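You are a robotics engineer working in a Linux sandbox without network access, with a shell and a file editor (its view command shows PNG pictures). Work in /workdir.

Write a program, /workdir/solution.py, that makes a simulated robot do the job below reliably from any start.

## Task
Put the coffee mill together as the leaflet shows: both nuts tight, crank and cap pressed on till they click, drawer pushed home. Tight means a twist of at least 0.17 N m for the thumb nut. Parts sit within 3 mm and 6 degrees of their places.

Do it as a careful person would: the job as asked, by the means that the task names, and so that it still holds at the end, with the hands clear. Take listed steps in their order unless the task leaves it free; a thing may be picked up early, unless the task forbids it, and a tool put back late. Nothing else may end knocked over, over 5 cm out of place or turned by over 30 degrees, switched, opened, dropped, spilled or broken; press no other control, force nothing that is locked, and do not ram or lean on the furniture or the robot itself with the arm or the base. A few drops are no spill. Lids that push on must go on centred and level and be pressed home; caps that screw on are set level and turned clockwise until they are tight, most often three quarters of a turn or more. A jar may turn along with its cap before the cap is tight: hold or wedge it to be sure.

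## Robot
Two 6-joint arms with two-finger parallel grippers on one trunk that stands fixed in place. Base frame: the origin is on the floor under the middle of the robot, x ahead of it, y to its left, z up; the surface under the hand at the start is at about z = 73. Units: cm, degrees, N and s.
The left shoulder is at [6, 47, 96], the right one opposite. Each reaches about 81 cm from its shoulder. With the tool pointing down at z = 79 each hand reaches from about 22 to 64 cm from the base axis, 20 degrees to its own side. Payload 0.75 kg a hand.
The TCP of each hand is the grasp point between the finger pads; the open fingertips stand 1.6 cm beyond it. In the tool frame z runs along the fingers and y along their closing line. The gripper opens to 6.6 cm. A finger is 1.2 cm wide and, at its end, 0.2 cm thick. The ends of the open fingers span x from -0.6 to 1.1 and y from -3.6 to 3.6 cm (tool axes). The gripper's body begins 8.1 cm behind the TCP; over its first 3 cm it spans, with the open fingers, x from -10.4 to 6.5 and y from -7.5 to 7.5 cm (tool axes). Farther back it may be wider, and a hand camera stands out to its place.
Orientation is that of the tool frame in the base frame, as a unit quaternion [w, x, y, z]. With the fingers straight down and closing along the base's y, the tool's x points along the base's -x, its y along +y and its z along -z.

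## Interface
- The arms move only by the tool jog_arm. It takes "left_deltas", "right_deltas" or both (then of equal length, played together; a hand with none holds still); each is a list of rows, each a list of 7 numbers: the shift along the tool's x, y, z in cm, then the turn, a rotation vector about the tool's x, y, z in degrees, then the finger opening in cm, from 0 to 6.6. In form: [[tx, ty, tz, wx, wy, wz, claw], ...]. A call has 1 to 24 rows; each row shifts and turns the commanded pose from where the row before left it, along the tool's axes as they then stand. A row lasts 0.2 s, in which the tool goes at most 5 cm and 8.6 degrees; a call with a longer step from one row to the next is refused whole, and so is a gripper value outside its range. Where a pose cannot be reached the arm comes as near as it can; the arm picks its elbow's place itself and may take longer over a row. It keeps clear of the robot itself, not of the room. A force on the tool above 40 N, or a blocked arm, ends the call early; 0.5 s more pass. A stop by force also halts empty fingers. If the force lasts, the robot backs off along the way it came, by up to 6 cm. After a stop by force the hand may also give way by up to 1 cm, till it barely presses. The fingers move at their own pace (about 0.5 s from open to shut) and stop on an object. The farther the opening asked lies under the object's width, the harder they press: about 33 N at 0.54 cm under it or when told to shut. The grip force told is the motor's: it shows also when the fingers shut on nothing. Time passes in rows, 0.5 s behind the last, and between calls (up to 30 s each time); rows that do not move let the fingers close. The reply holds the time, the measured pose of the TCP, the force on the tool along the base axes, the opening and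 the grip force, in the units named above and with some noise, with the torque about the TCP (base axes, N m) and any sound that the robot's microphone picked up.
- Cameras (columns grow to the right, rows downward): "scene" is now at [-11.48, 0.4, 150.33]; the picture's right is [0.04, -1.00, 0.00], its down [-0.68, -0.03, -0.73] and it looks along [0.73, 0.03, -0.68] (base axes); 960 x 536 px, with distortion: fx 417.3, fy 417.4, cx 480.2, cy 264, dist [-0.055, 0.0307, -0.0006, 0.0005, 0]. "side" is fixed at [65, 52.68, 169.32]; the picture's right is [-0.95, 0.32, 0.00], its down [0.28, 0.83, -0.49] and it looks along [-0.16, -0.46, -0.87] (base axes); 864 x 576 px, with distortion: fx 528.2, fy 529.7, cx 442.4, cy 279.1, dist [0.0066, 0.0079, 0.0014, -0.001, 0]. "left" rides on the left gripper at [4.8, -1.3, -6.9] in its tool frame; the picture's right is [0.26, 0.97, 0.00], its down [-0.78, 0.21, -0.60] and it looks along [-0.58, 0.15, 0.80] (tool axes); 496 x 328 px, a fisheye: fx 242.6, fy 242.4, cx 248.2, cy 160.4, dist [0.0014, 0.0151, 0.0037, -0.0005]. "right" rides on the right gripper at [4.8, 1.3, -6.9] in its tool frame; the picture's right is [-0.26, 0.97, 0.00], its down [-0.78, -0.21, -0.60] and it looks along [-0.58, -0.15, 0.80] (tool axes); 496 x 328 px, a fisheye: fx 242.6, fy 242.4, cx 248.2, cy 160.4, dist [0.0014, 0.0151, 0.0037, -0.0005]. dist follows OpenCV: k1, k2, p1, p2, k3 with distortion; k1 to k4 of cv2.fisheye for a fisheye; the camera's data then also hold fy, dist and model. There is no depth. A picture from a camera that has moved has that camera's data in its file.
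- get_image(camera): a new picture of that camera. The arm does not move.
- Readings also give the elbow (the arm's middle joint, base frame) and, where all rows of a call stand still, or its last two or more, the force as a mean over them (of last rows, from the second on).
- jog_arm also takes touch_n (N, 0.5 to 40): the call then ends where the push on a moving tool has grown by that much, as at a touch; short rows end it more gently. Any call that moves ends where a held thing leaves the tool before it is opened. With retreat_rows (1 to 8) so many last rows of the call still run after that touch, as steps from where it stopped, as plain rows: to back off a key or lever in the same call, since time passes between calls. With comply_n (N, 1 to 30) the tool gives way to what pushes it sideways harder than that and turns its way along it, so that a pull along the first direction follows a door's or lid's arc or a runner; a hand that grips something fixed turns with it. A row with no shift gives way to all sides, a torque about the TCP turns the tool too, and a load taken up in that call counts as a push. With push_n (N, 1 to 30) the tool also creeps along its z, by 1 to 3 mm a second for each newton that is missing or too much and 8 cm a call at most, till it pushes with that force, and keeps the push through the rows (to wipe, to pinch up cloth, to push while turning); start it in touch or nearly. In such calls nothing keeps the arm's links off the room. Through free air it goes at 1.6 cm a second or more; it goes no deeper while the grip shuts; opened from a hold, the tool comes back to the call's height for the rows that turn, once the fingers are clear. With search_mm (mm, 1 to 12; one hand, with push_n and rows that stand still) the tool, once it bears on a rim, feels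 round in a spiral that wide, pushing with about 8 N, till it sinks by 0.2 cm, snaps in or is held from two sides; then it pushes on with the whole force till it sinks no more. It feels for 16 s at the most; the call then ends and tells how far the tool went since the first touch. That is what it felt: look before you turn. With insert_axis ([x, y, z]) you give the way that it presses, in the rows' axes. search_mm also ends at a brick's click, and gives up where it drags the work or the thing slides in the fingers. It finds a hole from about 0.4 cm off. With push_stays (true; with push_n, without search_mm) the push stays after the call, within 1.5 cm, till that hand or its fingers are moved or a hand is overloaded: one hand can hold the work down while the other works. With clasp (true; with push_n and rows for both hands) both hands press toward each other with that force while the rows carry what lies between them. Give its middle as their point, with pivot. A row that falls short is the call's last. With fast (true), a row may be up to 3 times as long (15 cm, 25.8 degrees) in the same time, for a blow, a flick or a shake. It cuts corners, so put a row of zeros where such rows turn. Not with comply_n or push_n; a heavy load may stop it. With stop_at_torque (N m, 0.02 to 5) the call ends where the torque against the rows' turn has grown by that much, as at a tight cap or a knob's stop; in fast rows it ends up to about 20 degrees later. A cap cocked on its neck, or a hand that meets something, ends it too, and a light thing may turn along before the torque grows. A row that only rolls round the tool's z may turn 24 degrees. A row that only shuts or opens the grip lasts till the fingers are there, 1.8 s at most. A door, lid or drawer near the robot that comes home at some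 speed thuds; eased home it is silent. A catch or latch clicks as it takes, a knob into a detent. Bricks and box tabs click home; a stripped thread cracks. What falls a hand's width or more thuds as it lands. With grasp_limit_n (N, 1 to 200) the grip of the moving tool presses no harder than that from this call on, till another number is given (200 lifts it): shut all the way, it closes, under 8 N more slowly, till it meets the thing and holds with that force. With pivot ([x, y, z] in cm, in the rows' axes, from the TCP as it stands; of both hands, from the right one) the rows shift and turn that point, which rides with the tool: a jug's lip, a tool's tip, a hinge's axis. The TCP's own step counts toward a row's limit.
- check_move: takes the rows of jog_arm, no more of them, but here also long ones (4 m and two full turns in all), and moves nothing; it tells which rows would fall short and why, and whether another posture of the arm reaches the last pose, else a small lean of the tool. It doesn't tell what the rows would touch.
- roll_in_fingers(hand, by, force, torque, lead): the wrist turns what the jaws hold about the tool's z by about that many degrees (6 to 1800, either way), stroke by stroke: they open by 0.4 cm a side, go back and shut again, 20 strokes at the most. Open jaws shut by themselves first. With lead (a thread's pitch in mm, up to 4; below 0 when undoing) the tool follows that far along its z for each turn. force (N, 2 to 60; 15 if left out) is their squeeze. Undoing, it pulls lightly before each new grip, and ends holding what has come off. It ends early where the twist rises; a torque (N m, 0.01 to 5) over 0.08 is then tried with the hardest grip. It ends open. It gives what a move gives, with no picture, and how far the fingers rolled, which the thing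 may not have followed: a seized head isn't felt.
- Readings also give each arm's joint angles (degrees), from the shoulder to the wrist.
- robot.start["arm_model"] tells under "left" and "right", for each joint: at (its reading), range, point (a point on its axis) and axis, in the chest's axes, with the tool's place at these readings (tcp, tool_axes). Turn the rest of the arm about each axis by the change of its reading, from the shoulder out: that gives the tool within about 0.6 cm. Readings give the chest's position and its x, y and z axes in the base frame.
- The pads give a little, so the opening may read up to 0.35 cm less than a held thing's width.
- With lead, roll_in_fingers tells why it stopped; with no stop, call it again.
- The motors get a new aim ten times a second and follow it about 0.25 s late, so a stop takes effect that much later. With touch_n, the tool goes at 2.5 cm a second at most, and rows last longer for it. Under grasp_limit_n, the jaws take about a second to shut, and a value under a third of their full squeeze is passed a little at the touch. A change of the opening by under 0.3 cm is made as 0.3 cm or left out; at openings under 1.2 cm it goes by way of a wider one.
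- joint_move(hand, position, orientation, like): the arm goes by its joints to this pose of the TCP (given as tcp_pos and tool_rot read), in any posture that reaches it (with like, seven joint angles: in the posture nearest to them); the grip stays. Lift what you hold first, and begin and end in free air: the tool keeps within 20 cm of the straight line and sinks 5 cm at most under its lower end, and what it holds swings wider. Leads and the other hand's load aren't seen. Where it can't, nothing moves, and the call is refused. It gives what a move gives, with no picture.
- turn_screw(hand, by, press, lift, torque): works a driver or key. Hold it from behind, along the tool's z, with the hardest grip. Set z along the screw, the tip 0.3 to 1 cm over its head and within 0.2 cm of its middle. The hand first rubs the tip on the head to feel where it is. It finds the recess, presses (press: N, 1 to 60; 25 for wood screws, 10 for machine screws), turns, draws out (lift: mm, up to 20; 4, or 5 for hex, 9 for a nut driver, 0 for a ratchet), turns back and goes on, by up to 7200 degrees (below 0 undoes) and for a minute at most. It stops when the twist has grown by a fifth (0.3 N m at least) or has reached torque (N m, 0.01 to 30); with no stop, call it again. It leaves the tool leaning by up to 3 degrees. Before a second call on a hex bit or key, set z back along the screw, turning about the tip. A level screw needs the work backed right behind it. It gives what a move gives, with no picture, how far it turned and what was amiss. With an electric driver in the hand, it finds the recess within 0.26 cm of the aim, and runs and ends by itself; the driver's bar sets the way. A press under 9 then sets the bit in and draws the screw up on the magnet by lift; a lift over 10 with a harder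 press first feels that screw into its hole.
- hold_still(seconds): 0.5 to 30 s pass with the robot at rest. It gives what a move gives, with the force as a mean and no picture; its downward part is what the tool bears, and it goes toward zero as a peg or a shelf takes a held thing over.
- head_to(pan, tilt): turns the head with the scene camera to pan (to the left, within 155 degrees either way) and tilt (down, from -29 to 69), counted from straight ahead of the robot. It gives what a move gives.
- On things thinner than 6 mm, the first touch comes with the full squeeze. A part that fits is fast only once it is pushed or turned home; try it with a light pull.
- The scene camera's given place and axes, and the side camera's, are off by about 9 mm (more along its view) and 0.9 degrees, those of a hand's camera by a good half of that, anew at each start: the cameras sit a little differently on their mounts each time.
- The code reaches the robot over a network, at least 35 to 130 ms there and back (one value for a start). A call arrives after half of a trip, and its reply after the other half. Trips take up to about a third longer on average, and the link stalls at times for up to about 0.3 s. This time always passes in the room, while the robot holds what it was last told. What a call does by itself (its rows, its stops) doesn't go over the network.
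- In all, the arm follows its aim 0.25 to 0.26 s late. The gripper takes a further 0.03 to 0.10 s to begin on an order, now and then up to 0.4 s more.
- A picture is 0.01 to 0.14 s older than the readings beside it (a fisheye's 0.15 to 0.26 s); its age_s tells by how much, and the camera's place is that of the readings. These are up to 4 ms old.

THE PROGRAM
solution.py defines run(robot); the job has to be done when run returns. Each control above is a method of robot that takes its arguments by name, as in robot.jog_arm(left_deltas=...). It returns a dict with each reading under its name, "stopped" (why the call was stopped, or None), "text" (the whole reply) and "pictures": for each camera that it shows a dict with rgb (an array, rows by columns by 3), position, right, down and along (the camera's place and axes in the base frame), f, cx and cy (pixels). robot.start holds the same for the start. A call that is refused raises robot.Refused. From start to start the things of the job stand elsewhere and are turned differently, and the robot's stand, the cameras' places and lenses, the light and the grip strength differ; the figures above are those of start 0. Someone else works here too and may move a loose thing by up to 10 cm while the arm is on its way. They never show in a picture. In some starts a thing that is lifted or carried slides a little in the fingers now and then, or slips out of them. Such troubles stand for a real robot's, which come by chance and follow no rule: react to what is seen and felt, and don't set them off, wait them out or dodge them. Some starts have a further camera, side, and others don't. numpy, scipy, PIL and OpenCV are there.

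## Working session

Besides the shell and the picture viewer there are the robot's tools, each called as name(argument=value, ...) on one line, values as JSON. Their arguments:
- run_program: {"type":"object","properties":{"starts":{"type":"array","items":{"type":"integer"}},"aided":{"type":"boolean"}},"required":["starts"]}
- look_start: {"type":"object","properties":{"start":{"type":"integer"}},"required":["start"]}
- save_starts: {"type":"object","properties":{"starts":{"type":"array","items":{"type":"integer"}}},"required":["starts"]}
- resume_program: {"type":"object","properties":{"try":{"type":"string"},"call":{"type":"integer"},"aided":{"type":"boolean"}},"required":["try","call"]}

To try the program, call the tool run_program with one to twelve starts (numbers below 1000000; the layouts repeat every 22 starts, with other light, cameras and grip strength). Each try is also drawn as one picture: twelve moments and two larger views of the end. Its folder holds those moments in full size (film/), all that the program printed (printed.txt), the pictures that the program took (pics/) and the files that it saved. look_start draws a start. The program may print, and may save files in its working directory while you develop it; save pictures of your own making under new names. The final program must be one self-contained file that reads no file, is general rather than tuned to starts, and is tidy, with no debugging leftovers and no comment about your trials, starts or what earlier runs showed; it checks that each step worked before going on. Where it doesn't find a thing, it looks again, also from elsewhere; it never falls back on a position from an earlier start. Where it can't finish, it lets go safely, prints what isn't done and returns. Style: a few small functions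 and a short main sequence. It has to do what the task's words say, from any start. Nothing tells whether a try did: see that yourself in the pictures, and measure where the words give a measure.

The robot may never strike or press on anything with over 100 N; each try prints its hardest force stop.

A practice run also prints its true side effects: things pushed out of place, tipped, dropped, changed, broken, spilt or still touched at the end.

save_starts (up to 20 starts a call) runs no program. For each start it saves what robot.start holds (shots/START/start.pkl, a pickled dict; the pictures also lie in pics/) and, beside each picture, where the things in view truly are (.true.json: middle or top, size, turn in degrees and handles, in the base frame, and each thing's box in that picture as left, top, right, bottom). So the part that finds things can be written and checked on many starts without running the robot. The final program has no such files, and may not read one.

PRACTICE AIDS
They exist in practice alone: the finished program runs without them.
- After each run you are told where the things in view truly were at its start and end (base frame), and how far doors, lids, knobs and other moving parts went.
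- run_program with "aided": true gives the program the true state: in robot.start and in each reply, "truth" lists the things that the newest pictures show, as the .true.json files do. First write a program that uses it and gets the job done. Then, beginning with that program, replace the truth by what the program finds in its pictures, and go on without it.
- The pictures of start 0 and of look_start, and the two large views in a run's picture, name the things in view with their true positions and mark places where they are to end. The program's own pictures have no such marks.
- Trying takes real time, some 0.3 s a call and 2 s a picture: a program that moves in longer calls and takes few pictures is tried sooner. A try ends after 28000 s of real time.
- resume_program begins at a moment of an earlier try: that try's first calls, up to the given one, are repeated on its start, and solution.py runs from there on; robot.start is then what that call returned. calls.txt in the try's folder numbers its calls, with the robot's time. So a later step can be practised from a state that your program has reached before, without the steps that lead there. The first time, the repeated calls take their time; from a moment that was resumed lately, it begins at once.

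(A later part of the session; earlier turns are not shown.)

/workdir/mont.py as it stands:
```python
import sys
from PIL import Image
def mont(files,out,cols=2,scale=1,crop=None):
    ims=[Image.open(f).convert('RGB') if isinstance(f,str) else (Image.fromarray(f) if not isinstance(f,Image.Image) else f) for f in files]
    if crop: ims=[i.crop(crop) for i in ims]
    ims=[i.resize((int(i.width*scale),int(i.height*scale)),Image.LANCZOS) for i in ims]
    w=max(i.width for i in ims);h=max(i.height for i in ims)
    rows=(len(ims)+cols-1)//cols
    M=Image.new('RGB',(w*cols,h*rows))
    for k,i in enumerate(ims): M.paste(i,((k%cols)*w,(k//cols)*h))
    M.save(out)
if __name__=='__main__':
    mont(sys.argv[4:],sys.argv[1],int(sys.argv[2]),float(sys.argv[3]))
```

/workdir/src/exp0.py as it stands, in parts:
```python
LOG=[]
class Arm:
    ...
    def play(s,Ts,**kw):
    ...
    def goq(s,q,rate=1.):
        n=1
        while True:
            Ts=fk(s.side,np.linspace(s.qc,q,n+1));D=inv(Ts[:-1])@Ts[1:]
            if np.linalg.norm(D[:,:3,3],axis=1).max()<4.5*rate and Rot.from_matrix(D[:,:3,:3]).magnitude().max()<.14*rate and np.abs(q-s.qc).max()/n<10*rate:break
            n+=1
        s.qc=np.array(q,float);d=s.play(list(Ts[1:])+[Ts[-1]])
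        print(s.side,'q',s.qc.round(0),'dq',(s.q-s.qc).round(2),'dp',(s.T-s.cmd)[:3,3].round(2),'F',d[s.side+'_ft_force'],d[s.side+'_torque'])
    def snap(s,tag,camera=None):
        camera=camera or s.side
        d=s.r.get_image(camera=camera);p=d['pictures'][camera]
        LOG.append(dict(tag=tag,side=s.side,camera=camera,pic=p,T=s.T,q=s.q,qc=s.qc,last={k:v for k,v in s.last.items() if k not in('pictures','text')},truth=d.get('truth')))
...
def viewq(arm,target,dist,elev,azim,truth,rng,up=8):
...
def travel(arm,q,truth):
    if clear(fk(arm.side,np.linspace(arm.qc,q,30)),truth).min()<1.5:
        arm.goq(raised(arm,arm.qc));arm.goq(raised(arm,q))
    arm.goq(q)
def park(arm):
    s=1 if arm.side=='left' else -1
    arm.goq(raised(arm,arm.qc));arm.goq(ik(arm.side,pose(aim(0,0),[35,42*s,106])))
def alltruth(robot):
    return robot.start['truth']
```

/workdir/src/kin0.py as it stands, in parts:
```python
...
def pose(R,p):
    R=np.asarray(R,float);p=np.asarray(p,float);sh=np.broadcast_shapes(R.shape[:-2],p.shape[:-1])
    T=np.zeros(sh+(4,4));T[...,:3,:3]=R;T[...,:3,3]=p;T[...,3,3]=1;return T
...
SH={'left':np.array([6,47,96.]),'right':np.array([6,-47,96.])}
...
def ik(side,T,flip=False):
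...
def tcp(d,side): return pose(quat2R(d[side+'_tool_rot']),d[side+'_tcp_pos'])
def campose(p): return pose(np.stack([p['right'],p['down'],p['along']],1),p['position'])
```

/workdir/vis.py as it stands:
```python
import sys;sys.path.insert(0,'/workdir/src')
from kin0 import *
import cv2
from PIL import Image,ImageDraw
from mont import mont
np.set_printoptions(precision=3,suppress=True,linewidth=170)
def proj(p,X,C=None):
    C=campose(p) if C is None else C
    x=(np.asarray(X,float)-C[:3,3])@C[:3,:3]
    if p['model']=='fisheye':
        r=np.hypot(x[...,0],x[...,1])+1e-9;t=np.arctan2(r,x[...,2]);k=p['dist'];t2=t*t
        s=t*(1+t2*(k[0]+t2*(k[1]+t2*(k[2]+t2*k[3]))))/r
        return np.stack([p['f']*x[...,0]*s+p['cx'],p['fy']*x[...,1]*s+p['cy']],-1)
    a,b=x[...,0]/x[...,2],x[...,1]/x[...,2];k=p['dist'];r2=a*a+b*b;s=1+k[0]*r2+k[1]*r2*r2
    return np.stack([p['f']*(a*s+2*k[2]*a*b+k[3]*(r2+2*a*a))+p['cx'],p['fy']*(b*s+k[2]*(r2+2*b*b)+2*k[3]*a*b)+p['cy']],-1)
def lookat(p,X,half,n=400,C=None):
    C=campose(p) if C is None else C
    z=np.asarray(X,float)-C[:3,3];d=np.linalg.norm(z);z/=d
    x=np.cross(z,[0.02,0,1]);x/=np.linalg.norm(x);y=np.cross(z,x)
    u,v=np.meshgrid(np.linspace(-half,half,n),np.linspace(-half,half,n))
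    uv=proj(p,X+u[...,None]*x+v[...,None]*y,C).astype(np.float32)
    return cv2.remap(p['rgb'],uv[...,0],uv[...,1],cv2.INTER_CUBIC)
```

View /workdir/v/a.png

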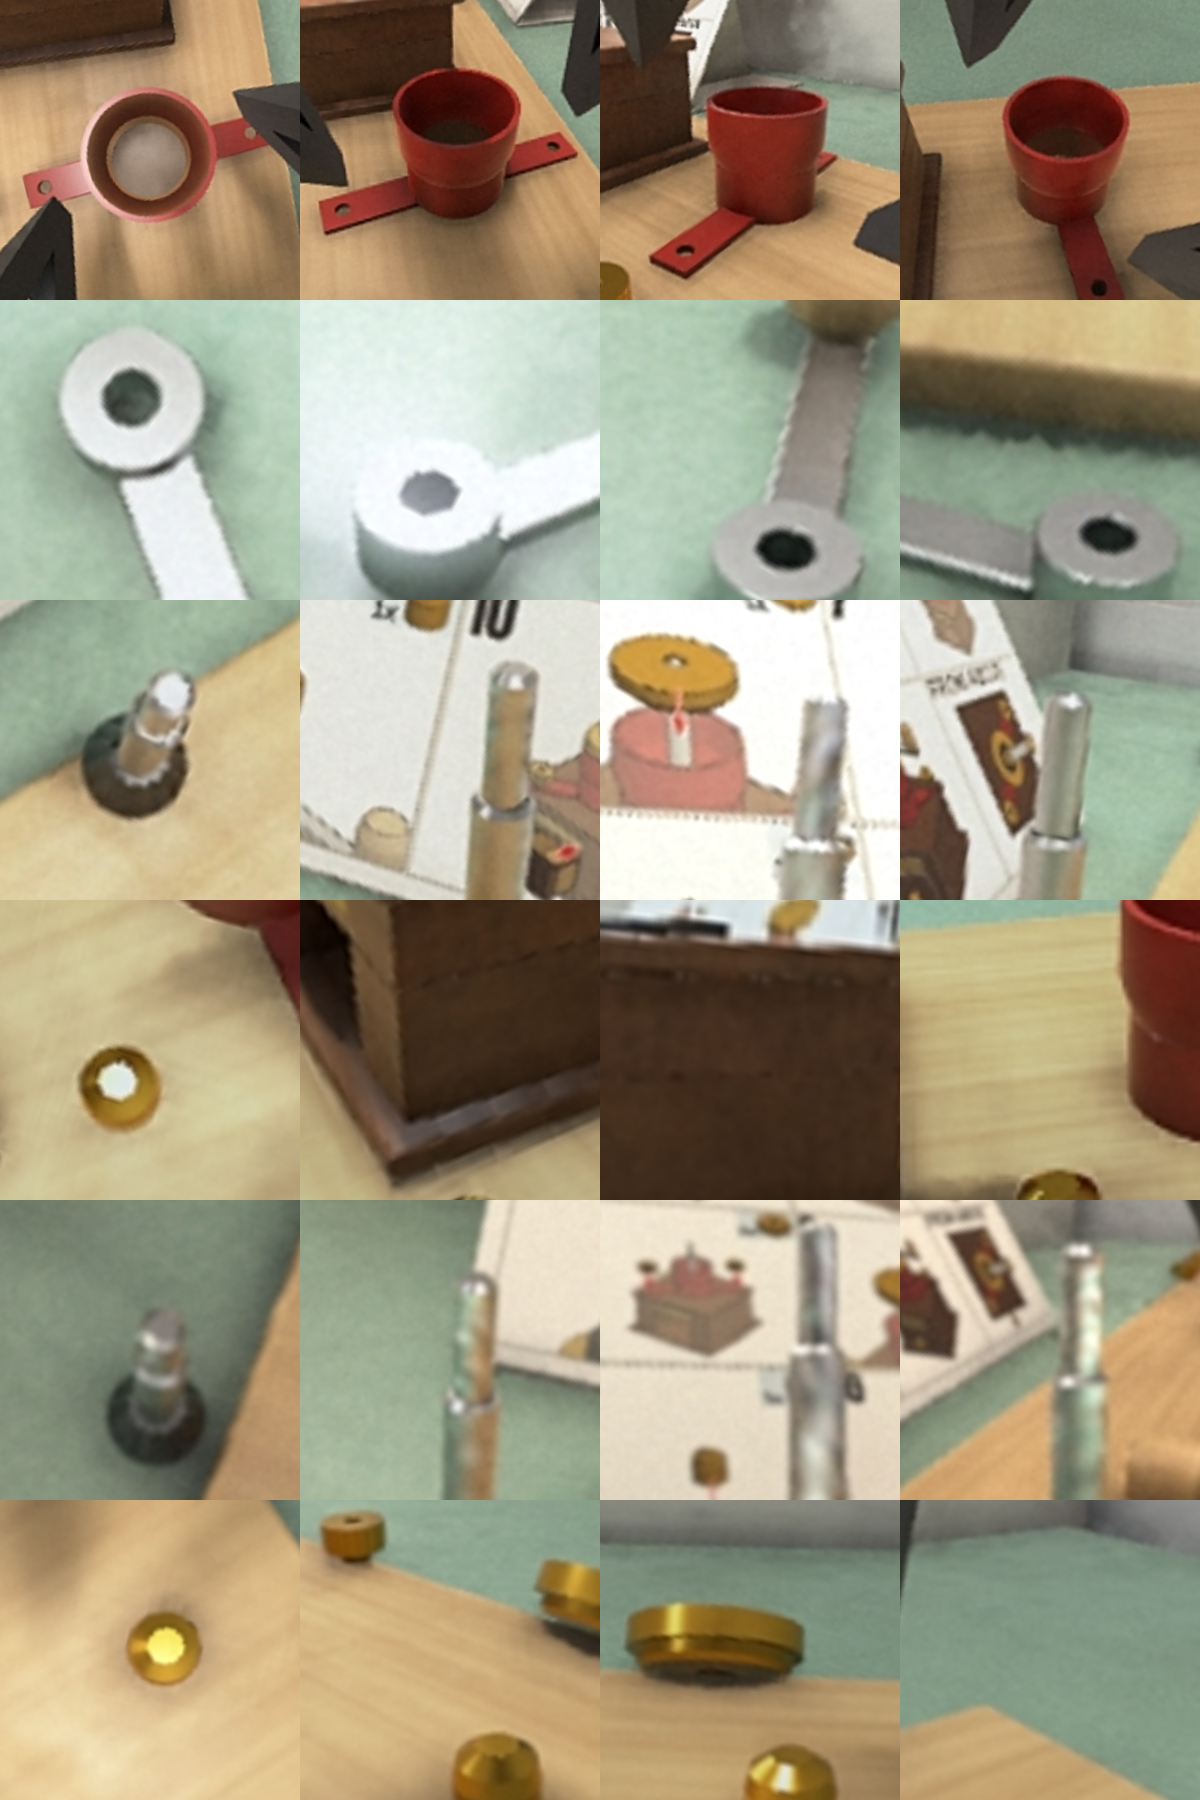

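```bash
cd /workdir; cat > src/a_geom.py <<'E'
import itertools

import cv2
import numpy as np
from scipy.spatial import ConvexHull
from scipy.spatial.transform import Rotation

# ---------------------------------------------------------------- poses (4 x 4 matrices; cm and degrees)

X, Y, Z = np.eye(3)
inv, norm = np.linalg.inv, np.linalg.norm


def unit(v):
    return v / (norm(v, axis=-1, keepdims=True) + 1e-12)


def wrap(angle):
    return (angle + 180) % 360 - 180


def bearing(v):
    return np.degrees(np.arctan2(v[..., 1], v[..., 0]))


def angle_between(a, b):
    return np.degrees(np.arccos(np.clip((unit(a) * unit(b)).sum(-1), -1, 1)))


def shift(v):
    v = np.asarray(v, float)
    T = np.tile(np.eye(4), v.shape[:-1] + (1, 1))
    T[..., :3, 3] = v
    return T


def turn(vector):
    """The pose that turns by this rotation vector."""
    vector = np.asarray(vector, float)
    T = shift(np.zeros_like(vector))
    T[..., :3, :3] = Rotation.from_rotvec(vector.reshape(-1, 3), degrees=True).as_matrix().reshape(T.shape[:-2] + (3, 3))
    return T


def spin(axis, angle):
    return turn(np.multiply.outer(angle, axis))


def turn_of(T):
    vector = Rotation.from_matrix(T[..., :3, :3].reshape(-1, 3, 3)).as_rotvec(degrees=True)
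    return vector.reshape(T.shape[:-2] + (3,))


def place(T):
    return T[..., :3, 3]


def axis_z(T):
    return T[..., :3, 2]


def carry(T, points):
    return points @ np.swapaxes(T[..., :3, :3], -1, -2) + (T[:3, 3] if T.ndim == 2 else T[..., None, :3, 3])


def nudge(T, step):
    """T shifted by step[:3] and turned about its own origin by step[3:], both along the outer axes."""
    return shift(place(T) + step[..., :3]) @ turn(step[..., 3:]) @ shift(-place(T)) @ T


def difference(goal, T):
    """The step by which nudge takes T to goal."""
    return np.concatenate([place(goal) - place(T), turn_of(goal @ inv(T))], -1)


def aim(azimuth, tilt, roll=0.0):
    """The turn of a tool that points down, leans by tilt toward azimuth and is rolled about itself."""
    return spin(Z, azimuth) @ spin(Y, 180 - np.asarray(tilt, float)) @ spin(Z, roll)


# ---------------------------------------------------------------- solids


class Lathe:
    """A solid of revolution about its z; the (r, z) outline runs counter-clockwise."""

    def __init__(self, paint, outline, at=np.eye(4)):
        self.paint, self.at, self.back = paint, at, inv(at)
        self.a = np.array(outline, float)
        self.d = np.roll(self.a, -1, 0) - self.a
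        self.d[self.d[:, 1] == 0, 1] = 2e-3
        self.n = unit(self.d[:, ::-1] * [1, -1])
        self.wall = self.a[:, 0] + self.d[:, 0] / 2 > 0
        around = spin(Z, np.arange(0, 360, 15.0))[:, :3, 0]
        self.corners = np.concatenate([r * around + z * Z for r, z in self.a])

    def edges(self, eye, step):
        """Points, tangents and validity of the creases and contours that face the eye."""
        parts = []
        for i, (r, z) in enumerate(self.a):
            if r > 0:
                phi = np.linspace(0, 2 * np.pi, max(8, int(2 * np.pi * r / step)), endpoint=False)
                out = np.stack([np.cos(phi), np.sin(phi), 0 * phi], 1)
                p = r * out + z * Z
                front = [((n[0] * out + n[1] * Z) * (eye - p)).sum(1) > 0 for n in self.n[[i - 1, i]]]
                sharp = self.n[i - 1] @ self.n[i] < 0.75
                parts.append((p, np.cross(Z, out), (front[0] ^ front[1]) | (front[0] & sharp)))
            if self.wall[i] and self.n[i, 0] > 0.2:
                cosine = (self.n[i] @ (r, z - eye[2])) / (self.n[i, 0] * np.hypot(*eye[:2]) + 1e-9)
                count = max(1, int(norm(self.d[i]) / step + 0.5))
                rz = self.a[i] + self.d[i] * ((np.arange(count) + 0.5) / count)[:, None]
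                for sign in (-1, 1):
                    phi = np.arctan2(eye[1], eye[0]) + sign * np.arccos(np.clip(cosine, -1, 1))
                    plane = np.array([[np.cos(phi), np.sin(phi), 0], Z])
                    parts.append((rz @ plane, np.tile(unit(self.d[i]) @ plane, (count, 1)), np.full(count, abs(cosine) < 1)))
        return [np.concatenate(column) for column in zip(*parts)]

    def hit(self, eye, rays):
        """The multiple of each ray at which it first meets the solid."""
        (r, z), (dr, dz) = self.a[self.wall].T, self.d[self.wall].T
        u, v = r * dz + dr * (eye[2] - z), dr * rays[:, 2:]
        a = dz ** 2 * (rays[:, :2] ** 2).sum(1, keepdims=True) - v * v
        b = dz ** 2 * (rays[:, :2] @ eye[:2])[:, None] - u * v
        with np.errstate(invalid="ignore", divide="ignore"):
            root = np.sqrt(b * b - a * (dz ** 2 * (eye[:2] @ eye[:2]) - u * u))
            t = np.stack([(root - b) / a, (-root - b) / a])
            along = (eye[2] + t * rays[:, 2:] - z) / dz
            return np.where((t > 0) & (along >= 0) & (along <= 1), t, np.inf).min((0, 2))

    def distance(self, points):
        """Signed distance from the solid."""
        r = np.hypot(points[:, 0], points[:, 1])[:, None] - self.a[self.wall, 0]
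        z = points[:, 2:] - self.a[self.wall, 1]
        dr, dz = self.d[self.wall].T
        along = np.clip((r * dr + z * dz) / (dr * dr + dz * dz), 0, 1)
        inside = (((z < 0) != (z < dz)) & (r < dr * z / dz)).sum(1) % 2
        return np.sqrt(((r - along * dr) ** 2 + (z - along * dz) ** 2).min(1)) * (1 - 2 * inside)


class Hull:
    """The convex solid round some corners."""

    def __init__(self, paint, corners, at=np.eye(4)):
        self.paint, self.at, self.back, self.corners = paint, at, inv(at), np.array(corners, float)
        hull = ConvexHull(self.corners)
        self.planes = np.unique(hull.equations.round(6), axis=0)
        self.lines = []
        for i, (face, others) in enumerate(zip(hull.simplices, hull.neighbors)):
            for k, j in enumerate(others):
                normals = hull.equations[[i, j], :3]
                if i < j and normals[0] @ normals[1] < 0.9999:
                    self.lines.append((*self.corners[np.delete(face, k)], normals))

    def edges(self, eye, step):
        parts = []
        for a, b, normals in self.lines:
            count = max(1, int(norm(b - a) / step))
            front = normals @ (eye - a) > 0
            shown = front[0] != front[1] or (front[0] and normals[0] @ normals[1] < 0.75)
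            parts.append((a + np.outer((np.arange(count) + 0.5) / count, b - a), np.tile(unit(b - a), (count, 1)), np.full(count, shown)))
        return [np.concatenate(column) for column in zip(*parts)]

    def hit(self, eye, rays):
        slope = rays @ self.planes[:, :3].T + 1e-12
        t = -(self.planes[:, :3] @ eye + self.planes[:, 3]) / slope
        enter, leave = np.where(slope < 0, t, -np.inf).max(1), np.where(slope > 0, t, np.inf).min(1)
        return np.where((enter < leave) & (enter > 0), enter, np.inf)

    def distance(self, points):
        return (points @ self.planes[:, :3].T + self.planes[:, 3]).max(1)


def block(paint, xs, ys, zs, at=np.eye(4)):
    return Hull(paint, list(itertools.product(xs, ys, zs)), at)


class Shape:
    """Solids that move as one; all arguments and results are in the shape's own frame."""

    def __init__(self, *solids):
        self.solids = solids
        self.corners = np.concatenate([carry(s.at, s.corners) for s in solids])
        self.middle = (self.corners.min(0) + self.corners.max(0)) / 2
        self.radius = norm(self.corners - self.middle, axis=1).max()

    def edges(self, eye, step):
        parts = [(s, *s.edges(carry(s.back, eye), step)) for s in self.solids]
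        return [np.concatenate(column) for column in zip(*[(carry(s.at, p), t @ s.at[:3, :3].T, ok) for s, p, t, ok in parts])]

    def hits(self, eye, rays):
        """For each solid, the multiple of each ray at which it is met."""
        found = np.full((len(self.solids), len(rays)), np.inf)
        near = norm(np.cross(unit(rays), self.middle - eye), axis=1) < self.radius
        if near.any():
            found[:, near] = [s.hit(carry(s.back, eye), rays[near] @ s.at[:3, :3]) for s in self.solids]
        return found

    def distance(self, points):
        return np.min([s.distance(carry(s.back, points)) for s in self.solids], 0)
E
cat > src/c_vision.py <<'E'


# ---------------------------------------------------------------- fitting shapes to pictures


class Body:
    """A pose, perhaps with a shape and riding on a parent. fit may move it by about `slack` (6 spreads)."""

    def __init__(self, shape, pose, slack=None, parent=None):
        self.shape, self.pose, self.parent = shape, pose, parent
        self.loosen(slack)

    def loosen(self, slack):
        self.anchor, self.slack = self.pose, None if slack is None else np.repeat(np.array(slack, float), 6 // len(slack))
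        return self

    def chain(self):
        return [self] + (self.parent.chain() if self.parent else [])

    def world(self):
        return self.parent.world() @ self.pose if self.parent else self.pose


def camera_pose(picture):
    T = shift(picture["position"])
    T[:3, :3] = Rotation.from_matrix(np.stack([picture[k] for k in ("right", "down", "along")], 1)).as_matrix()
    return T


class View:
    """A picture, the body of the camera that took it and the parts of the robot that may show in it."""

    def __init__(self, picture, camera, robot_parts=()):
        self.picture, self.camera, self.robot_parts = picture, camera, list(robot_parts)
        self.f, self.fisheye = picture["f"], picture["model"] == "fisheye"
        log = np.log(cv2.GaussianBlur(picture["rgb"].astype(np.float32), (0, 0), 0.7) + 25)
        self.colour = log @ np.float32([[0.35, 1.0, 0.5], [0.45, -1.0, 0.5], [0.2, 0, -1.0]])
        self.size = np.array(log.shape[1::-1])

    def eye(self):
        return place(self.camera.world())

    def project(self, points):
        x, y, z = np.moveaxis(carry(inv(self.camera.world()), points), -1, 0)
        k, p = self.picture["dist"], self.picture
        if self.fisheye:
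            r = np.hypot(x, y) + 1e-9
            theta = np.arctan2(r, z)
            scale = theta * np.polyval([*k[3::-1], 1], np.minimum(theta, 1.5) ** 2) / r
            u, v = x * scale, y * scale
        else:
            x, y = x / np.maximum(z, 1), y / np.maximum(z, 1)
            r2 = x * x + y * y
            scale = np.polyval([k[4], k[1], k[0], 1], r2)
            u = x * scale + 2 * k[2] * x * y + k[3] * (r2 + 2 * x * x)
            v = y * scale + 2 * k[3] * x * y + k[2] * (r2 + 2 * y * y)
        return np.stack([p["f"] * u + p["cx"], p["fy"] * v + p["cy"]], -1)

    def covers(self, pixels, margin=4):
        inside = ((pixels > margin) & (pixels < self.size - 1 - margin)).all(-1)
        return inside & (norm(pixels - self.size / 2, axis=-1) < 258 - margin) if self.fisheye else inside

    def sample(self, image, pixels):
        rows = pixels.reshape(len(pixels), -1, 2).astype(np.float32)
        found = cv2.remap(image, rows, None, cv2.INTER_LINEAR, borderMode=cv2.BORDER_REPLICATE)
        return found.reshape(pixels.shape[:-1] + image.shape[2:])

    def unhidden(self, points, bodies):
        rays, clear = points - self.eye(), np.ones(len(points), bool)
        limit = 1 - 0.12 / norm(rays, axis=1)
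        for body in bodies:
            T = body.world()
            clear &= body.shape.hits(carry(inv(T), self.eye()), rays @ T[:3, :3]).min(0) > limit
        return clear

    def outline(self, body, screens, spacing=4):
        """The body's edge points that this view should show, with their tangents, in the body's frame."""
        T = body.world()
        eye = carry(inv(T), self.eye())
        points, tangents, ok = body.shape.edges(eye, spacing * max(8, norm(eye - body.shape.middle)) / self.f)
        ok &= self.covers(self.project(carry(T, points)))
        points, tangents = points[ok], tangents[ok]
        ok = self.unhidden(carry(T, points), {body, *screens, *self.robot_parts})
        return points[ok], tangents[ok]

    def trace(self, body, points, tangents):
        """Pixels and unit normals of edge points."""
        pixels = self.project(carry(body.world(), points))
        along = unit(self.project(carry(body.world(), points + 0.01 * tangents)) - pixels)
        return pixels, along[:, ::-1] * [1, -1]

    def contrast(self, pixels, normals, reach):
        """Offsets along the normals in half pixels, and how sharply the colour changes there."""
        offsets = np.arange(-2 * reach - 2, 2 * reach + 3) / 2
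        line = pixels[:, None] + offsets[:, None] * normals[:, None]
        colours = sum(self.sample(self.colour, line + s * normals[:, None, ::-1] * [1, -1]) for s in (-1.3, 0, 1.3)) / 3
        return offsets[2:-2], norm(colours[:, 3:-1] - colours[:, 1:-3], axis=2) * self.covers(line[:, 2:-2], 2)

    def nearest_edges(self, pixels, normals, reach):
        """How far along its normal each pixel's best edge lies, and how clear that edge is (0 to 1)."""
        offsets, change = self.contrast(pixels, normals, reach)
        left, mid, right = change[:, :-2], change[:, 1:-1], change[:, 2:]
        clarity = np.where((mid > left) & (mid >= right), mid ** 2 / (mid ** 2 + 0.04 ** 2), 0)
        best = (clarity * mid ** 0.25 * np.exp(-(offsets[1:-1] / reach) ** 2)).argmax(1)[:, None]
        left, mid, right, clarity = [np.take_along_axis(a, best, 1)[:, 0] for a in (left, mid, right, clarity)]
        return offsets[1 + best[:, 0]] + 0.25 * np.clip((right - left) / (2 * mid - left - right + 1e-6), -1, 1), clarity


def edge_rows(view, body, points, tangents, free, reach):
    """Derivatives, offsets and clarity of one body's edge points in one view."""
    pixels, normals = view.trace(body, points, tangents)
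    offsets, clarity = view.nearest_edges(pixels, normals, reach)
    points = carry(body.world(), points)
    slope = ((view.project(points + 0.01 * np.eye(3)[:, None]) - pixels) * normals).sum(-1).T / 0.01
    rows = np.zeros((len(points), len(free), 6))
    for i, node in enumerate(free):
        sign = (node in body.chain()) - (node in view.camera.chain())
        if sign:
            axes = node.parent.world()[:3, :3] if node.parent else np.eye(3)
            rows[:, i] = sign * np.hstack([slope @ axes, np.radians(np.cross(points - place(node.world()), slope)) @ axes])
    return rows.reshape(len(points), -1), offsets, clarity


def fit(views, bodies, screens=(), reaches=(8, 6, 4, 3, 2, 2)):
    """Moves all loose bodies and cameras until the bodies' edges lie on the pictures' edges.

    Each body gets `support`, the share of its edges that were found; each loose one gets `spread`, its covariance.
    """
    free = list(dict.fromkeys(n for b in [*bodies, *(v.camera for v in views)] for n in b.chain() if n.slack is not None))
    prior = np.concatenate([n.slack for n in free]) ** -2.0
    for turn_no, reach in enumerate(reaches):
        if turn_no % 2 == 0:
            outlines = [(v, b, *v.outline(b, [*bodies, *screens])) for v in views for b in bodies]
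            outlines = [o for o in outlines if len(o[2])]
        if not outlines:
            break
        found = [edge_rows(*o, free, reach) for o in outlines]
        rows, offsets, clarity = [np.concatenate(column) for column in zip(*found)]
        clarity = clarity * np.concatenate([np.full(len(o[2]), min(1, 120 / len(o[2]))) for o in outlines])
        pull = prior * np.concatenate([difference(n.anchor, n.pose) for n in free])
        step = np.zeros(len(prior))
        for scale in (reach, reach / 2, reach / 4, reach / 4):
            weighted = rows.T * (clarity / (1 + ((offsets - rows @ step) / scale) ** 2) / (0.5 * reach) ** 2)
            information = weighted @ rows + np.diag(prior)
            step = np.linalg.solve(information, weighted @ offsets + pull)
        for i, node in enumerate(free):
            node.pose = nudge(node.pose, step[6 * i:6 * i + 6])
            node.spread = inv(information)[6 * i:6 * i + 6, 6 * i:6 * i + 6]
    for body in bodies:
        marks = [c * np.exp(-(d - r @ step) ** 2) for o, (r, d, c) in zip(outlines, found) if o[1] is body] if outlines else []
        body.points = sum(map(len, marks))
        body.support = np.concatenate(marks).mean() if marks else 0.0


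def slide(view, bodies, screens, reach):
    """The shift in pixels that lays the bodies' outline best on the picture's edges, and the mean clarity there."""
    traces = [view.trace(b, *view.outline(b, [*bodies, *screens], 6)) for b in bodies]
    pixels, normals = [np.concatenate(column) for column in zip(*traces)]
    if not len(pixels):
        return np.zeros(2), 0.0
    offsets, change = view.contrast(pixels, normals, int(1.5 * reach) + 1)
    clarity = cv2.GaussianBlur(change ** 2 / (change ** 2 + 0.06 ** 2), (9, 1), 0)
    grid = np.mgrid[-reach:reach + 1, -reach:reach + 1].reshape(2, -1).T
    score = np.take_along_axis(clarity, np.rint(2 * (normals @ grid.T - offsets[0])).astype(int), 1).mean(0)
    best = (score * (1 - 0.1 * (grid ** 2).sum(1) / reach ** 2)).argmax()
    return grid[best], score[best]
E
cat > dev.py <<'E'
import sys,pickle,time,glob,json
from PIL import Image
from mont import mont
def load(*names):
    for n in names: exec(compile(open(f'/workdir/src/{n}.py').read(),n,'exec'),globals())
load('a_geom','c_vision')
np.set_printoptions(precision=2,suppress=True,linewidth=170)
def overlay(v,bodies,screens=(),S=3,at=None,half=None,col=(0,255,255),spacing=4):
    im=cv2.resize(v.picture['rgb'],None,fx=S,fy=S,interpolation=cv2.INTER_CUBIC)
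    for k,b in enumerate(bodies):
        p,t=v.outline(b,[*bodies,*screens],spacing)
        for u in v.project(carry(b.world(),p)):
            cv2.circle(im,tuple(np.rint(((u+.5)*S-.5)*16).astype(int)),14,col,-1,cv2.LINE_AA,4)
    if at is not None:
        c=np.rint((v.project(np.array(at,float))+.5)*S).astype(int);h=int(half*S)
        im=np.array(Image.fromarray(im).crop((c[0]-h,c[1]-h,c[0]+h,c[1]+h)))
    return im
E
cat > m0.py <<'E'
from dev import *
BOX=dict(b=6.4,bh=.8,w=5.6,t=6.1,th=.8,h=7.8,so=2.05,si=1.4,sh=.6,sx=4.4,sr=.3,st=1.5,ow=2.9,oh=4.5,lw=3.,l0=5.1,l1=6.4)
def mkbox(p):
    g=type('P',(),p)
    stud=[(0,0),(g.sr,0),(g.sr,g.st-.08),(g.sr-.08,g.st),(0,g.st)]
    return Shape(block('walnut',(-g.b,g.b),(-g.b,g.b),(0,g.bh)),block('walnut',(-g.t,g.t),(-g.t,g.t),(g.h-g.th,g.h)),
      block('walnut',(-g.w,g.w),(g.ow,g.w),(g.bh,g.oh)),block('walnut',(-g.w,g.w),(-g.w,-g.ow),(g.bh,g.oh)),block('walnut',(-g.w,g.w),(-g.w,g.w),(g.oh,g.h-g.th)),
      block('brass',(-g.w-.02,-g.w+.5),(-g.lw,g.lw),(g.l0,g.l1)),
      Lathe('iron',[(g.si,0),(g.so,0),(g.so,g.sh),(g.si+.15,g.sh),(g.si,g.sh-.15)],shift([0,0,g.h])),
      Lathe('steel',stud,shift([-g.sx,g.sx,g.h])),Lathe('steel',stud,shift([g.sx,-g.sx,g.h])))
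BOARD=Shape(block('wood',(-14,12),(-35,35),(-1.5,0)))
def fixture(truth):
    t=[t for t in truth if 'box' in t['name']][0];return shift([t['centre'][0],t['centre'][1],74.5])
def coarse(v,bodies,screens=(),reach=24):
    d,s=slide(v,bodies,screens,reach);C=v.camera.world()
    v.camera.pose=v.camera.pose@turn(np.degrees([d[1],-d[0],0])/v.f)
    return d,s
if __name__=='__main__':
    ims=[]
    D=pickle.load(open('runs/005_start0/log.pkl','rb'));F=fixture(D['truth'])
    B=[Body(mkbox(BOX),F),Body(BOARD,F)]
    for e in D['log']:
        if 'box' not in e['tag']:continue
        v=View(e['pic'],Body(None,camera_pose(e['pic']),(.7,4)));t=time.time()
        d=coarse(v,B);fit([v],B,reaches=(10,8,6,6,4,4,3,2));print(d,difference(v.camera.pose,v.camera.anchor),B[0].support,B[1].support,time.time()-t)
        ims.append(overlay(v,B,S=1.5))
    mont(ims[1:3]+ims[6:8],'v/a.png',2)
E
python3 m0.py
```

```text
(array([1, 0]), np.float32(0.30417892)) [-0.28  0.47  0.02 -1.59 -1.08 -0.5 ] 0.32904962910693514 0.1530935661945312 0.09944558143615723
(array([ 4, -5]), np.float32(0.3625418)) [ 0.23  0.99  0.08 -1.55 -0.42 -4.3 ] 0.3090102000924108 0.27337599612476043 0.0761117935180664
(array([ 5, -2]), np.float32(0.35918695)) [ 0.67 -0.27 -0.01  1.24  1.08 -2.71] 0.29917683358801456 0.4134793668920731 0.111846923828125
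(array([7, 6]), np.float32(0.405183)) [ 0.1  -0.44 -0.1   1.85 -1.77 -4.  ] 0.3892465176024526 0.6707964447831929 0.08162355422973633
(array([ 4, -1]), np.float32(0.26672408)) [-0.5  -0.08 -0.1   0.93 -0.35  0.19] 0.21401826446164918 0.4630622533571339 0.06704545021057129
(array([-3,  0]), np.float32(0.37258542)) [-0.35 -0.73  0.52 -0.3  -0.86  1.09] 0.41525295623292097 0.6538963532961459 0.07478666305541992
(array([-10,  -4]), np.float32(0.40209395)) [-0.83 -0.12  0.07 -0.6  -0.89  1.06] 0.41306285787028385 0.31540888401735473 0.09120631217956543
(array([-4, -5]), np.float32(0.3425287)) [-0.45  0.6   1.04 -0.31  0.16  0.97] 0.31605923793156976 0.7043909718027875 0.07481074333190918
```

View /workdir/v/a.png

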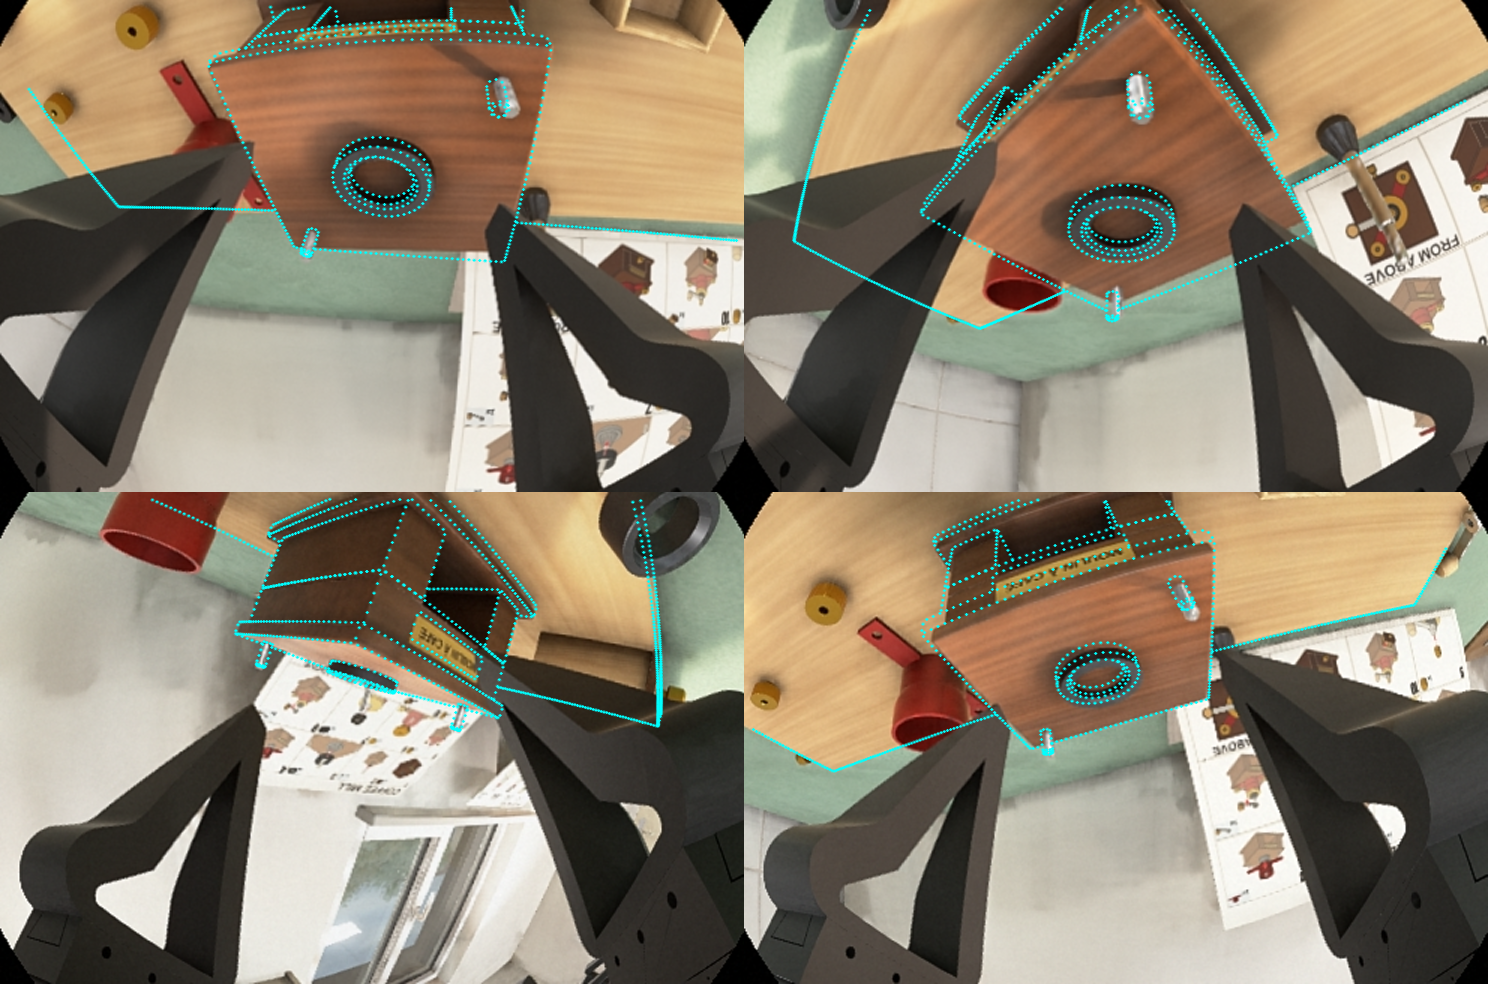

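```bash
cd /workdir; sed -i "s/^        print(s.side,'q'.*$/        pass/" src/exp0.py; cat src/kin0.py src/exp0.py > solution.py; cat >> solution.py <<'E'
def run(robot):
    rng=np.random.default_rng(int(robot.start['left_tcp_pos'][0]*100))
    L=Arm(robot,'left');R=Arm(robot,'right');truth=alltruth(robot)
    park(L);park(R)
    robot.head_to(pan=0,tilt=48);L.snap('scene','scene');L.snap('side','side')
    for arm in (L,R):
        for g in (5,3.5,2,0,6.6):
            arm.g=g;arm.play([arm.cmd]*4);arm.snap('own')
    box=np.array([t for t in truth if 'box' in t['name']][0]['centre'])
    for arm in (L,R):
        az=np.degrees(np.arctan2(*(box-SH[arm.side])[[1,0]]))
        for k in range(22):
            q=viewq(arm,box+rng.normal(0,2,3),rng.uniform(17,26),rng.uniform(10,80),az+rng.uniform(-70,70),truth,rng,up=15)
            if q is None:continue
            travel(arm,q,truth);arm.play([arm.cmd]*2);arm.snap('box')
            if k%4==0:
                q=q+rng.normal(0,1.5,6)
                arm.goq(q);arm.play([arm.cmd]*2);arm.snap('box')
        park(arm)
    R.goq(ik('right',pose(aim(80,60),[40,-16,97])))
    for tilt,roll in ((10,0),(10,45),(10,90),(10,135),(10,170),(10,-45),(10,-90),(45,0),(45,90)):
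        L.goq(ik('left',pose(aim(-60,tilt,roll),[40,1,92])))
        for g in (6.6,2):
            L.g=g;L.play([L.cmd]*4);R.snap('other');LOG[-1]['other']=dict(T=L.T,q=L.q,g=L.last['left_finger_gap'])
    pickle.dump(dict(log=LOG,truth=truth),open('log.pkl','wb'))
E
```

```text
(no output)
```

run_program(starts=[0,2,3], aided=true)

```text
start 0: the program ran to its end; ended at 441 s after 294 calls; force stops 0; side effects: none; picture: runs/006_start0/film.png
truly, at the start (base frame, cm): burr spindle middle [65.2, 10.2, 79.5], turned -70.0 degrees; burr ring middle [40.7, -2.2, 74.9], turned 144.0 degrees; bean hopper middle [59.3, -12.5, 77.2], turned -173.0 degrees; hopper lid middle [41.8, -26.8, 75.4], turned -149.0 degrees; setting collar middle [50.7, -37.5, 73.6], turned -27.0 degrees; grounds drawer middle [44.7, 13.8, 76.4], turned -93.0 degrees; thumb nut middle [48.7, -13.7, 75.3], turned -56.0 degrees; thumb nut middle [52.2, -25.7, 75.3], turned 2.0 degrees; mill crank middle [58.5, 35.9, 74.8], turned 25.0 degrees; spindle cap middle [63.3, -35.6, 73.9], turned 179.0 degrees; mill box middle [55.5, 0.5, 79.1], turned -90.0 degrees; coffee mill board middle [54.5, 0.5, 73.7], turned -90.0 degrees
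truly, at the end (base frame, cm): burr spindle middle [65.2, 10.2, 79.5], turned -70.0 degrees; burr ring middle [40.7, -2.2, 74.9], turned 144.0 degrees; bean hopper middle [59.3, -12.5, 77.2], turned -173.0 degrees; hopper lid middle [41.8, -26.8, 75.4], turned -149.0 degrees; setting collar middle [50.7, -37.5, 73.6], turned -27.0 degrees; grounds drawer middle [44.7, 13.8, 76.4], turned -93.0 degrees; thumb nut middle [48.7, -13.7, 75.3], turned -56.0 degrees; thumb nut middle [52.2, -25.7, 75.3], turned 2.0 degrees; mill crank middle [58.5, 35.9, 74.8], turned 25.0 degrees; spindle cap middle [63.3, -35.6, 73.9], turned 179.0 degrees; mill box middle [55.5, 0.5, 79.1], turned -90.0 degrees; coffee mill board middle [54.5, 0.5, 73.7], turned -90.0 degrees

start 2: the program ran to its end; ended at 424 s after 294 calls; force stops 0; side effects: none; picture: runs/006_start2/film.png
truly, at the start (base frame, cm): burr spindle middle [66.4, 23.8, 79.5], turned 142.0 degrees; burr ring middle [52.8, 24.7, 75.3], turned 73.0 degrees; bean hopper middle [54.5, -14.5, 77.2], turned 0.0 degrees; hopper lid middle [67.0, -23.7, 75.4], turned 80.0 degrees; setting collar middle [42.4, -12.7, 75.1], turned -35.0 degrees; grounds drawer middle [39.8, 4.0, 76.1], turned -26.0 degrees; thumb nut middle [53.2, -27.4, 75.3], turned -16.0 degrees; thumb nut middle [62.3, -29.7, 75.3], turned -167.0 degrees; mill crank middle [55.3, 38.6, 74.6], turned -14.0 degrees; spindle cap middle [49.6, -9.0, 75.4], turned -130.0 degrees; mill box middle [55.5, 0.5, 79.1], turned -90.0 degrees; coffee mill board middle [54.5, 0.5, 73.7], turned -90.0 degrees
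truly, at the end (base frame, cm): burr spindle middle [66.4, 23.8, 79.5], turned 142.0 degrees; burr ring middle [52.8, 24.7, 75.3], turned 73.0 degrees; bean hopper middle [54.5, -14.5, 77.2], turned 0.0 degrees; hopper lid middle [67.0, -23.7, 75.4], turned 80.0 degrees; setting collar middle [42.4, -12.7, 75.1], turned -35.0 degrees; grounds drawer middle [39.8, 4.0, 76.1], turned -26.0 degrees; thumb nut middle [53.2, -27.4, 75.3], turned -16.0 degrees; thumb nut middle [62.3, -29.7, 75.3], turned -167.0 degrees; mill crank middle [55.3, 38.6, 74.6], turned -14.0 degrees; spindle cap middle [49.6, -9.0, 75.4], turned -130.0 degrees; mill box middle [55.5, 0.5, 79.1], turned -90.0 degrees; coffee mill board middle [54.5, 0.5, 73.7], turned -90.0 degrees

start 3: the program ran to its end; ended at 436 s after 298 calls; force stops 0; side effects: none; picture: runs/006_start3/film.png
truly, at the start (base frame, cm): burr spindle middle [65.2, 13.4, 79.5], turned -159.0 degrees; burr ring middle [41.6, 13.7, 75.3], turned 161.0 degrees; bean hopper middle [51.0, -22.5, 77.2], turned 166.0 degrees; hopper lid middle [62.5, -45.5, 74.9], turned 142.0 degrees; setting collar middle [66.8, -19.7, 75.1], turned 59.0 degrees; grounds drawer middle [41.7, -6.2, 76.4], turned 1.0 degrees; thumb nut middle [45.4, -39.9, 75.3], turned -77.0 degrees; thumb nut middle [61.5, -32.2, 75.3], turned 45.0 degrees; mill crank middle [58.4, 20.7, 75.6], turned 95.0 degrees; spindle cap middle [55.1, -38.9, 75.4], turned -163.0 degrees; mill box middle [55.5, -9.5, 79.1], turned -90.0 degrees; coffee mill board middle [54.5, -9.5, 73.7], turned -90.0 degrees
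truly, at the end (base frame, cm): burr spindle middle [65.2, 13.4, 79.5], turned -159.0 degrees; burr ring middle [41.6, 13.7, 75.3], turned 161.0 degrees; bean hopper middle [51.0, -22.5, 77.2], turned 166.0 degrees; hopper lid middle [62.5, -45.5, 74.9], turned 142.0 degrees; setting collar middle [66.8, -19.7, 75.1], turned 59.0 degrees; grounds drawer middle [41.7, -6.2, 76.4], turned 1.0 degrees; thumb nut middle [45.4, -39.9, 75.3], turned -77.0 degrees; thumb nut middle [61.5, -32.2, 75.3], turned 45.0 degrees; mill crank middle [58.4, 20.7, 75.6], turned 95.0 degrees; spindle cap middle [55.1, -38.9, 75.4], turned -163.0 degrees; mill box middle [55.5, -9.5, 79.1], turned -90.0 degrees; coffee mill board middle [54.5, -9.5, 73.7], turned -90.0 degrees; coffee mill leaflet middle [80.8, 6.7, 86.3], turned -95.0 degrees
```

```bash
cd /workdir; python3 - <<'E'
from vis import *
D=pickle.load(open('runs/006_start0/log.pkl','rb'))
es=[e for e in D['log'] if e['tag']=='other']
ims=[lookat(e['pic'],e['other']['T'][:3,3]-6*e['other']['T'][:3,2],12,480) for e in es]
mont([ims[i] for i in (0,2,4,6,8,10,12,14,17)],'v/a.png',3)
E
```

```text
(no output)
```

View /workdir/v/a.png

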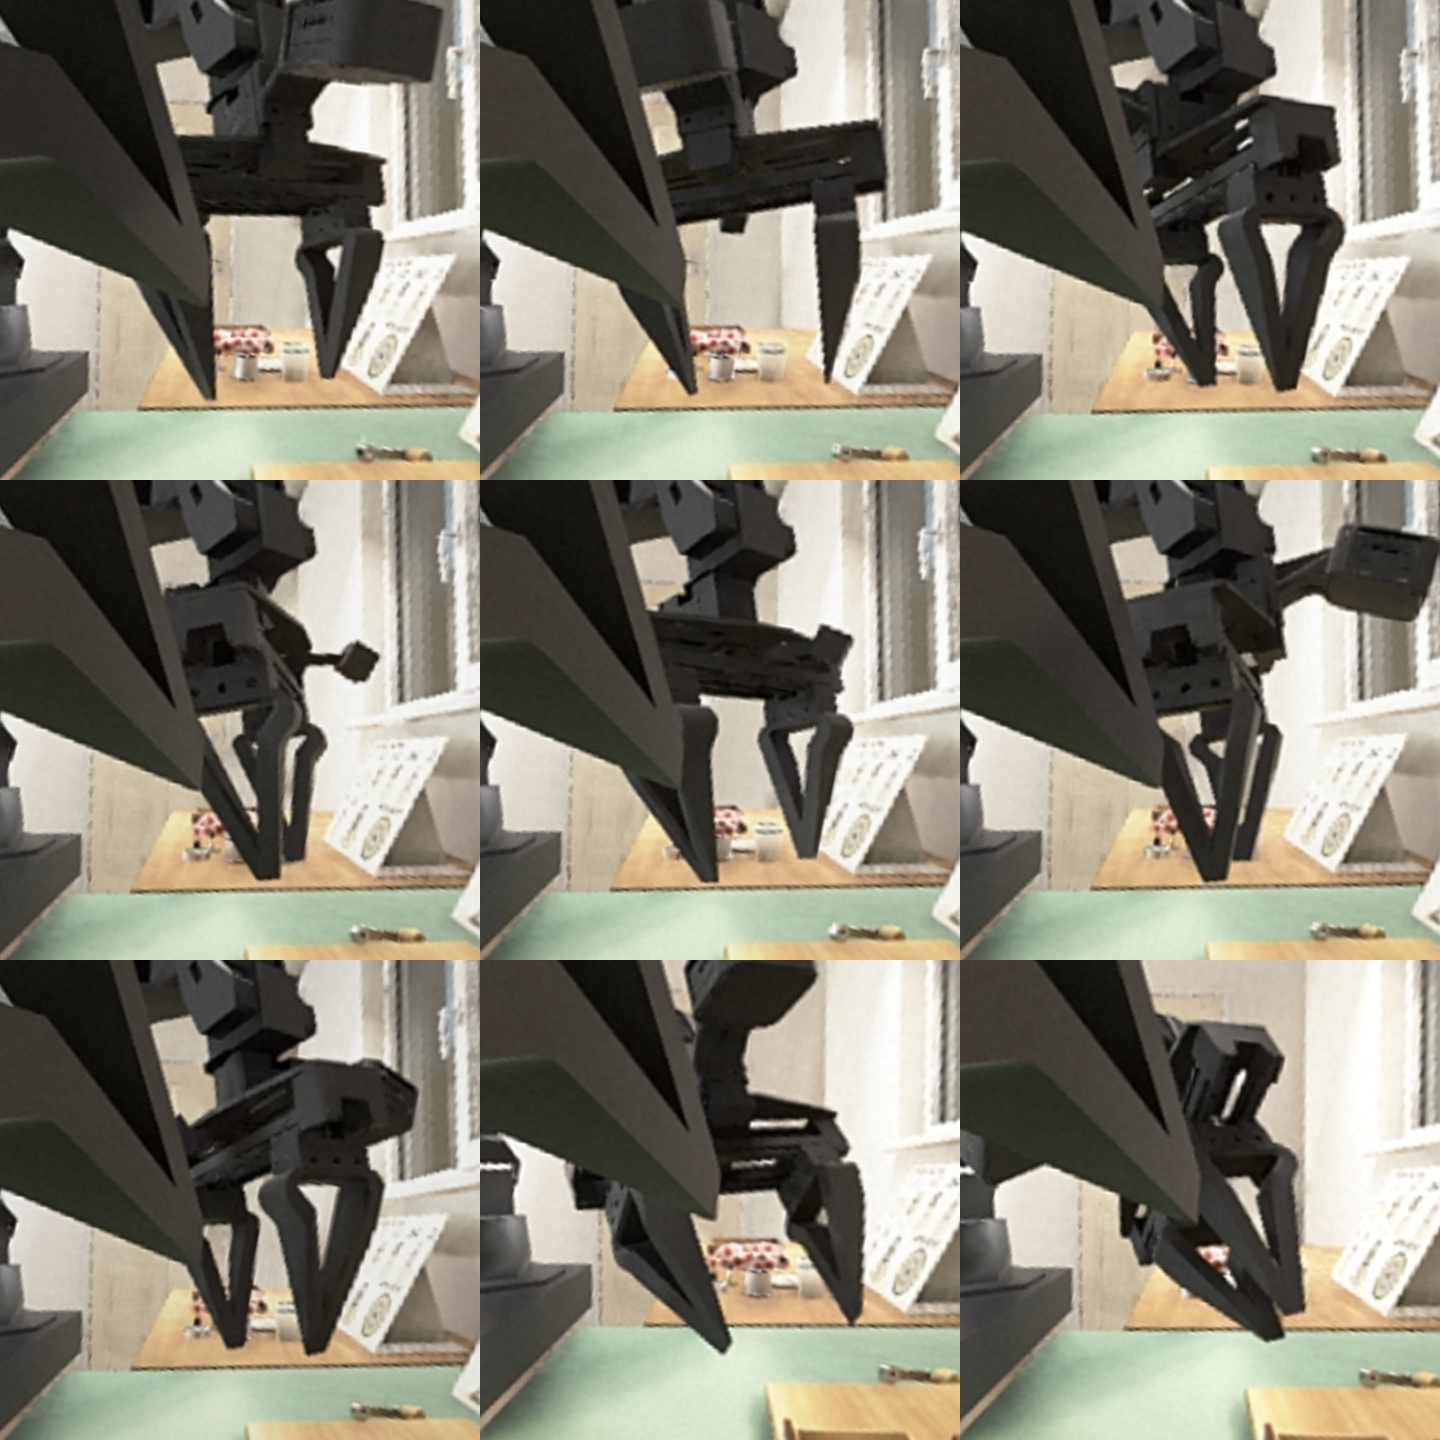

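```bash
cd /workdir; python3 - <<'E'
from vis import *
D=pickle.load(open('runs/006_start0/log.pkl','rb'))
es=[e for e in D['log'] if e['tag']=='own' and e['side']=='right']
print([e['last']['right_finger_gap'] for e in es])
ims=[]
for i in (4,1,2,3):
    im=(255*(es[i]['pic']['rgb'][120:]/255.)**.55).astype(np.uint8);im=cv2.resize(im,None,fx=2,fy=2,interpolation=cv2.INTER_CUBIC)
    ims.append(im)
mont(ims,'v/a.png',2)
E
```

```text
[4.99, 3.5, 2.01, 0.0, 6.57]
```

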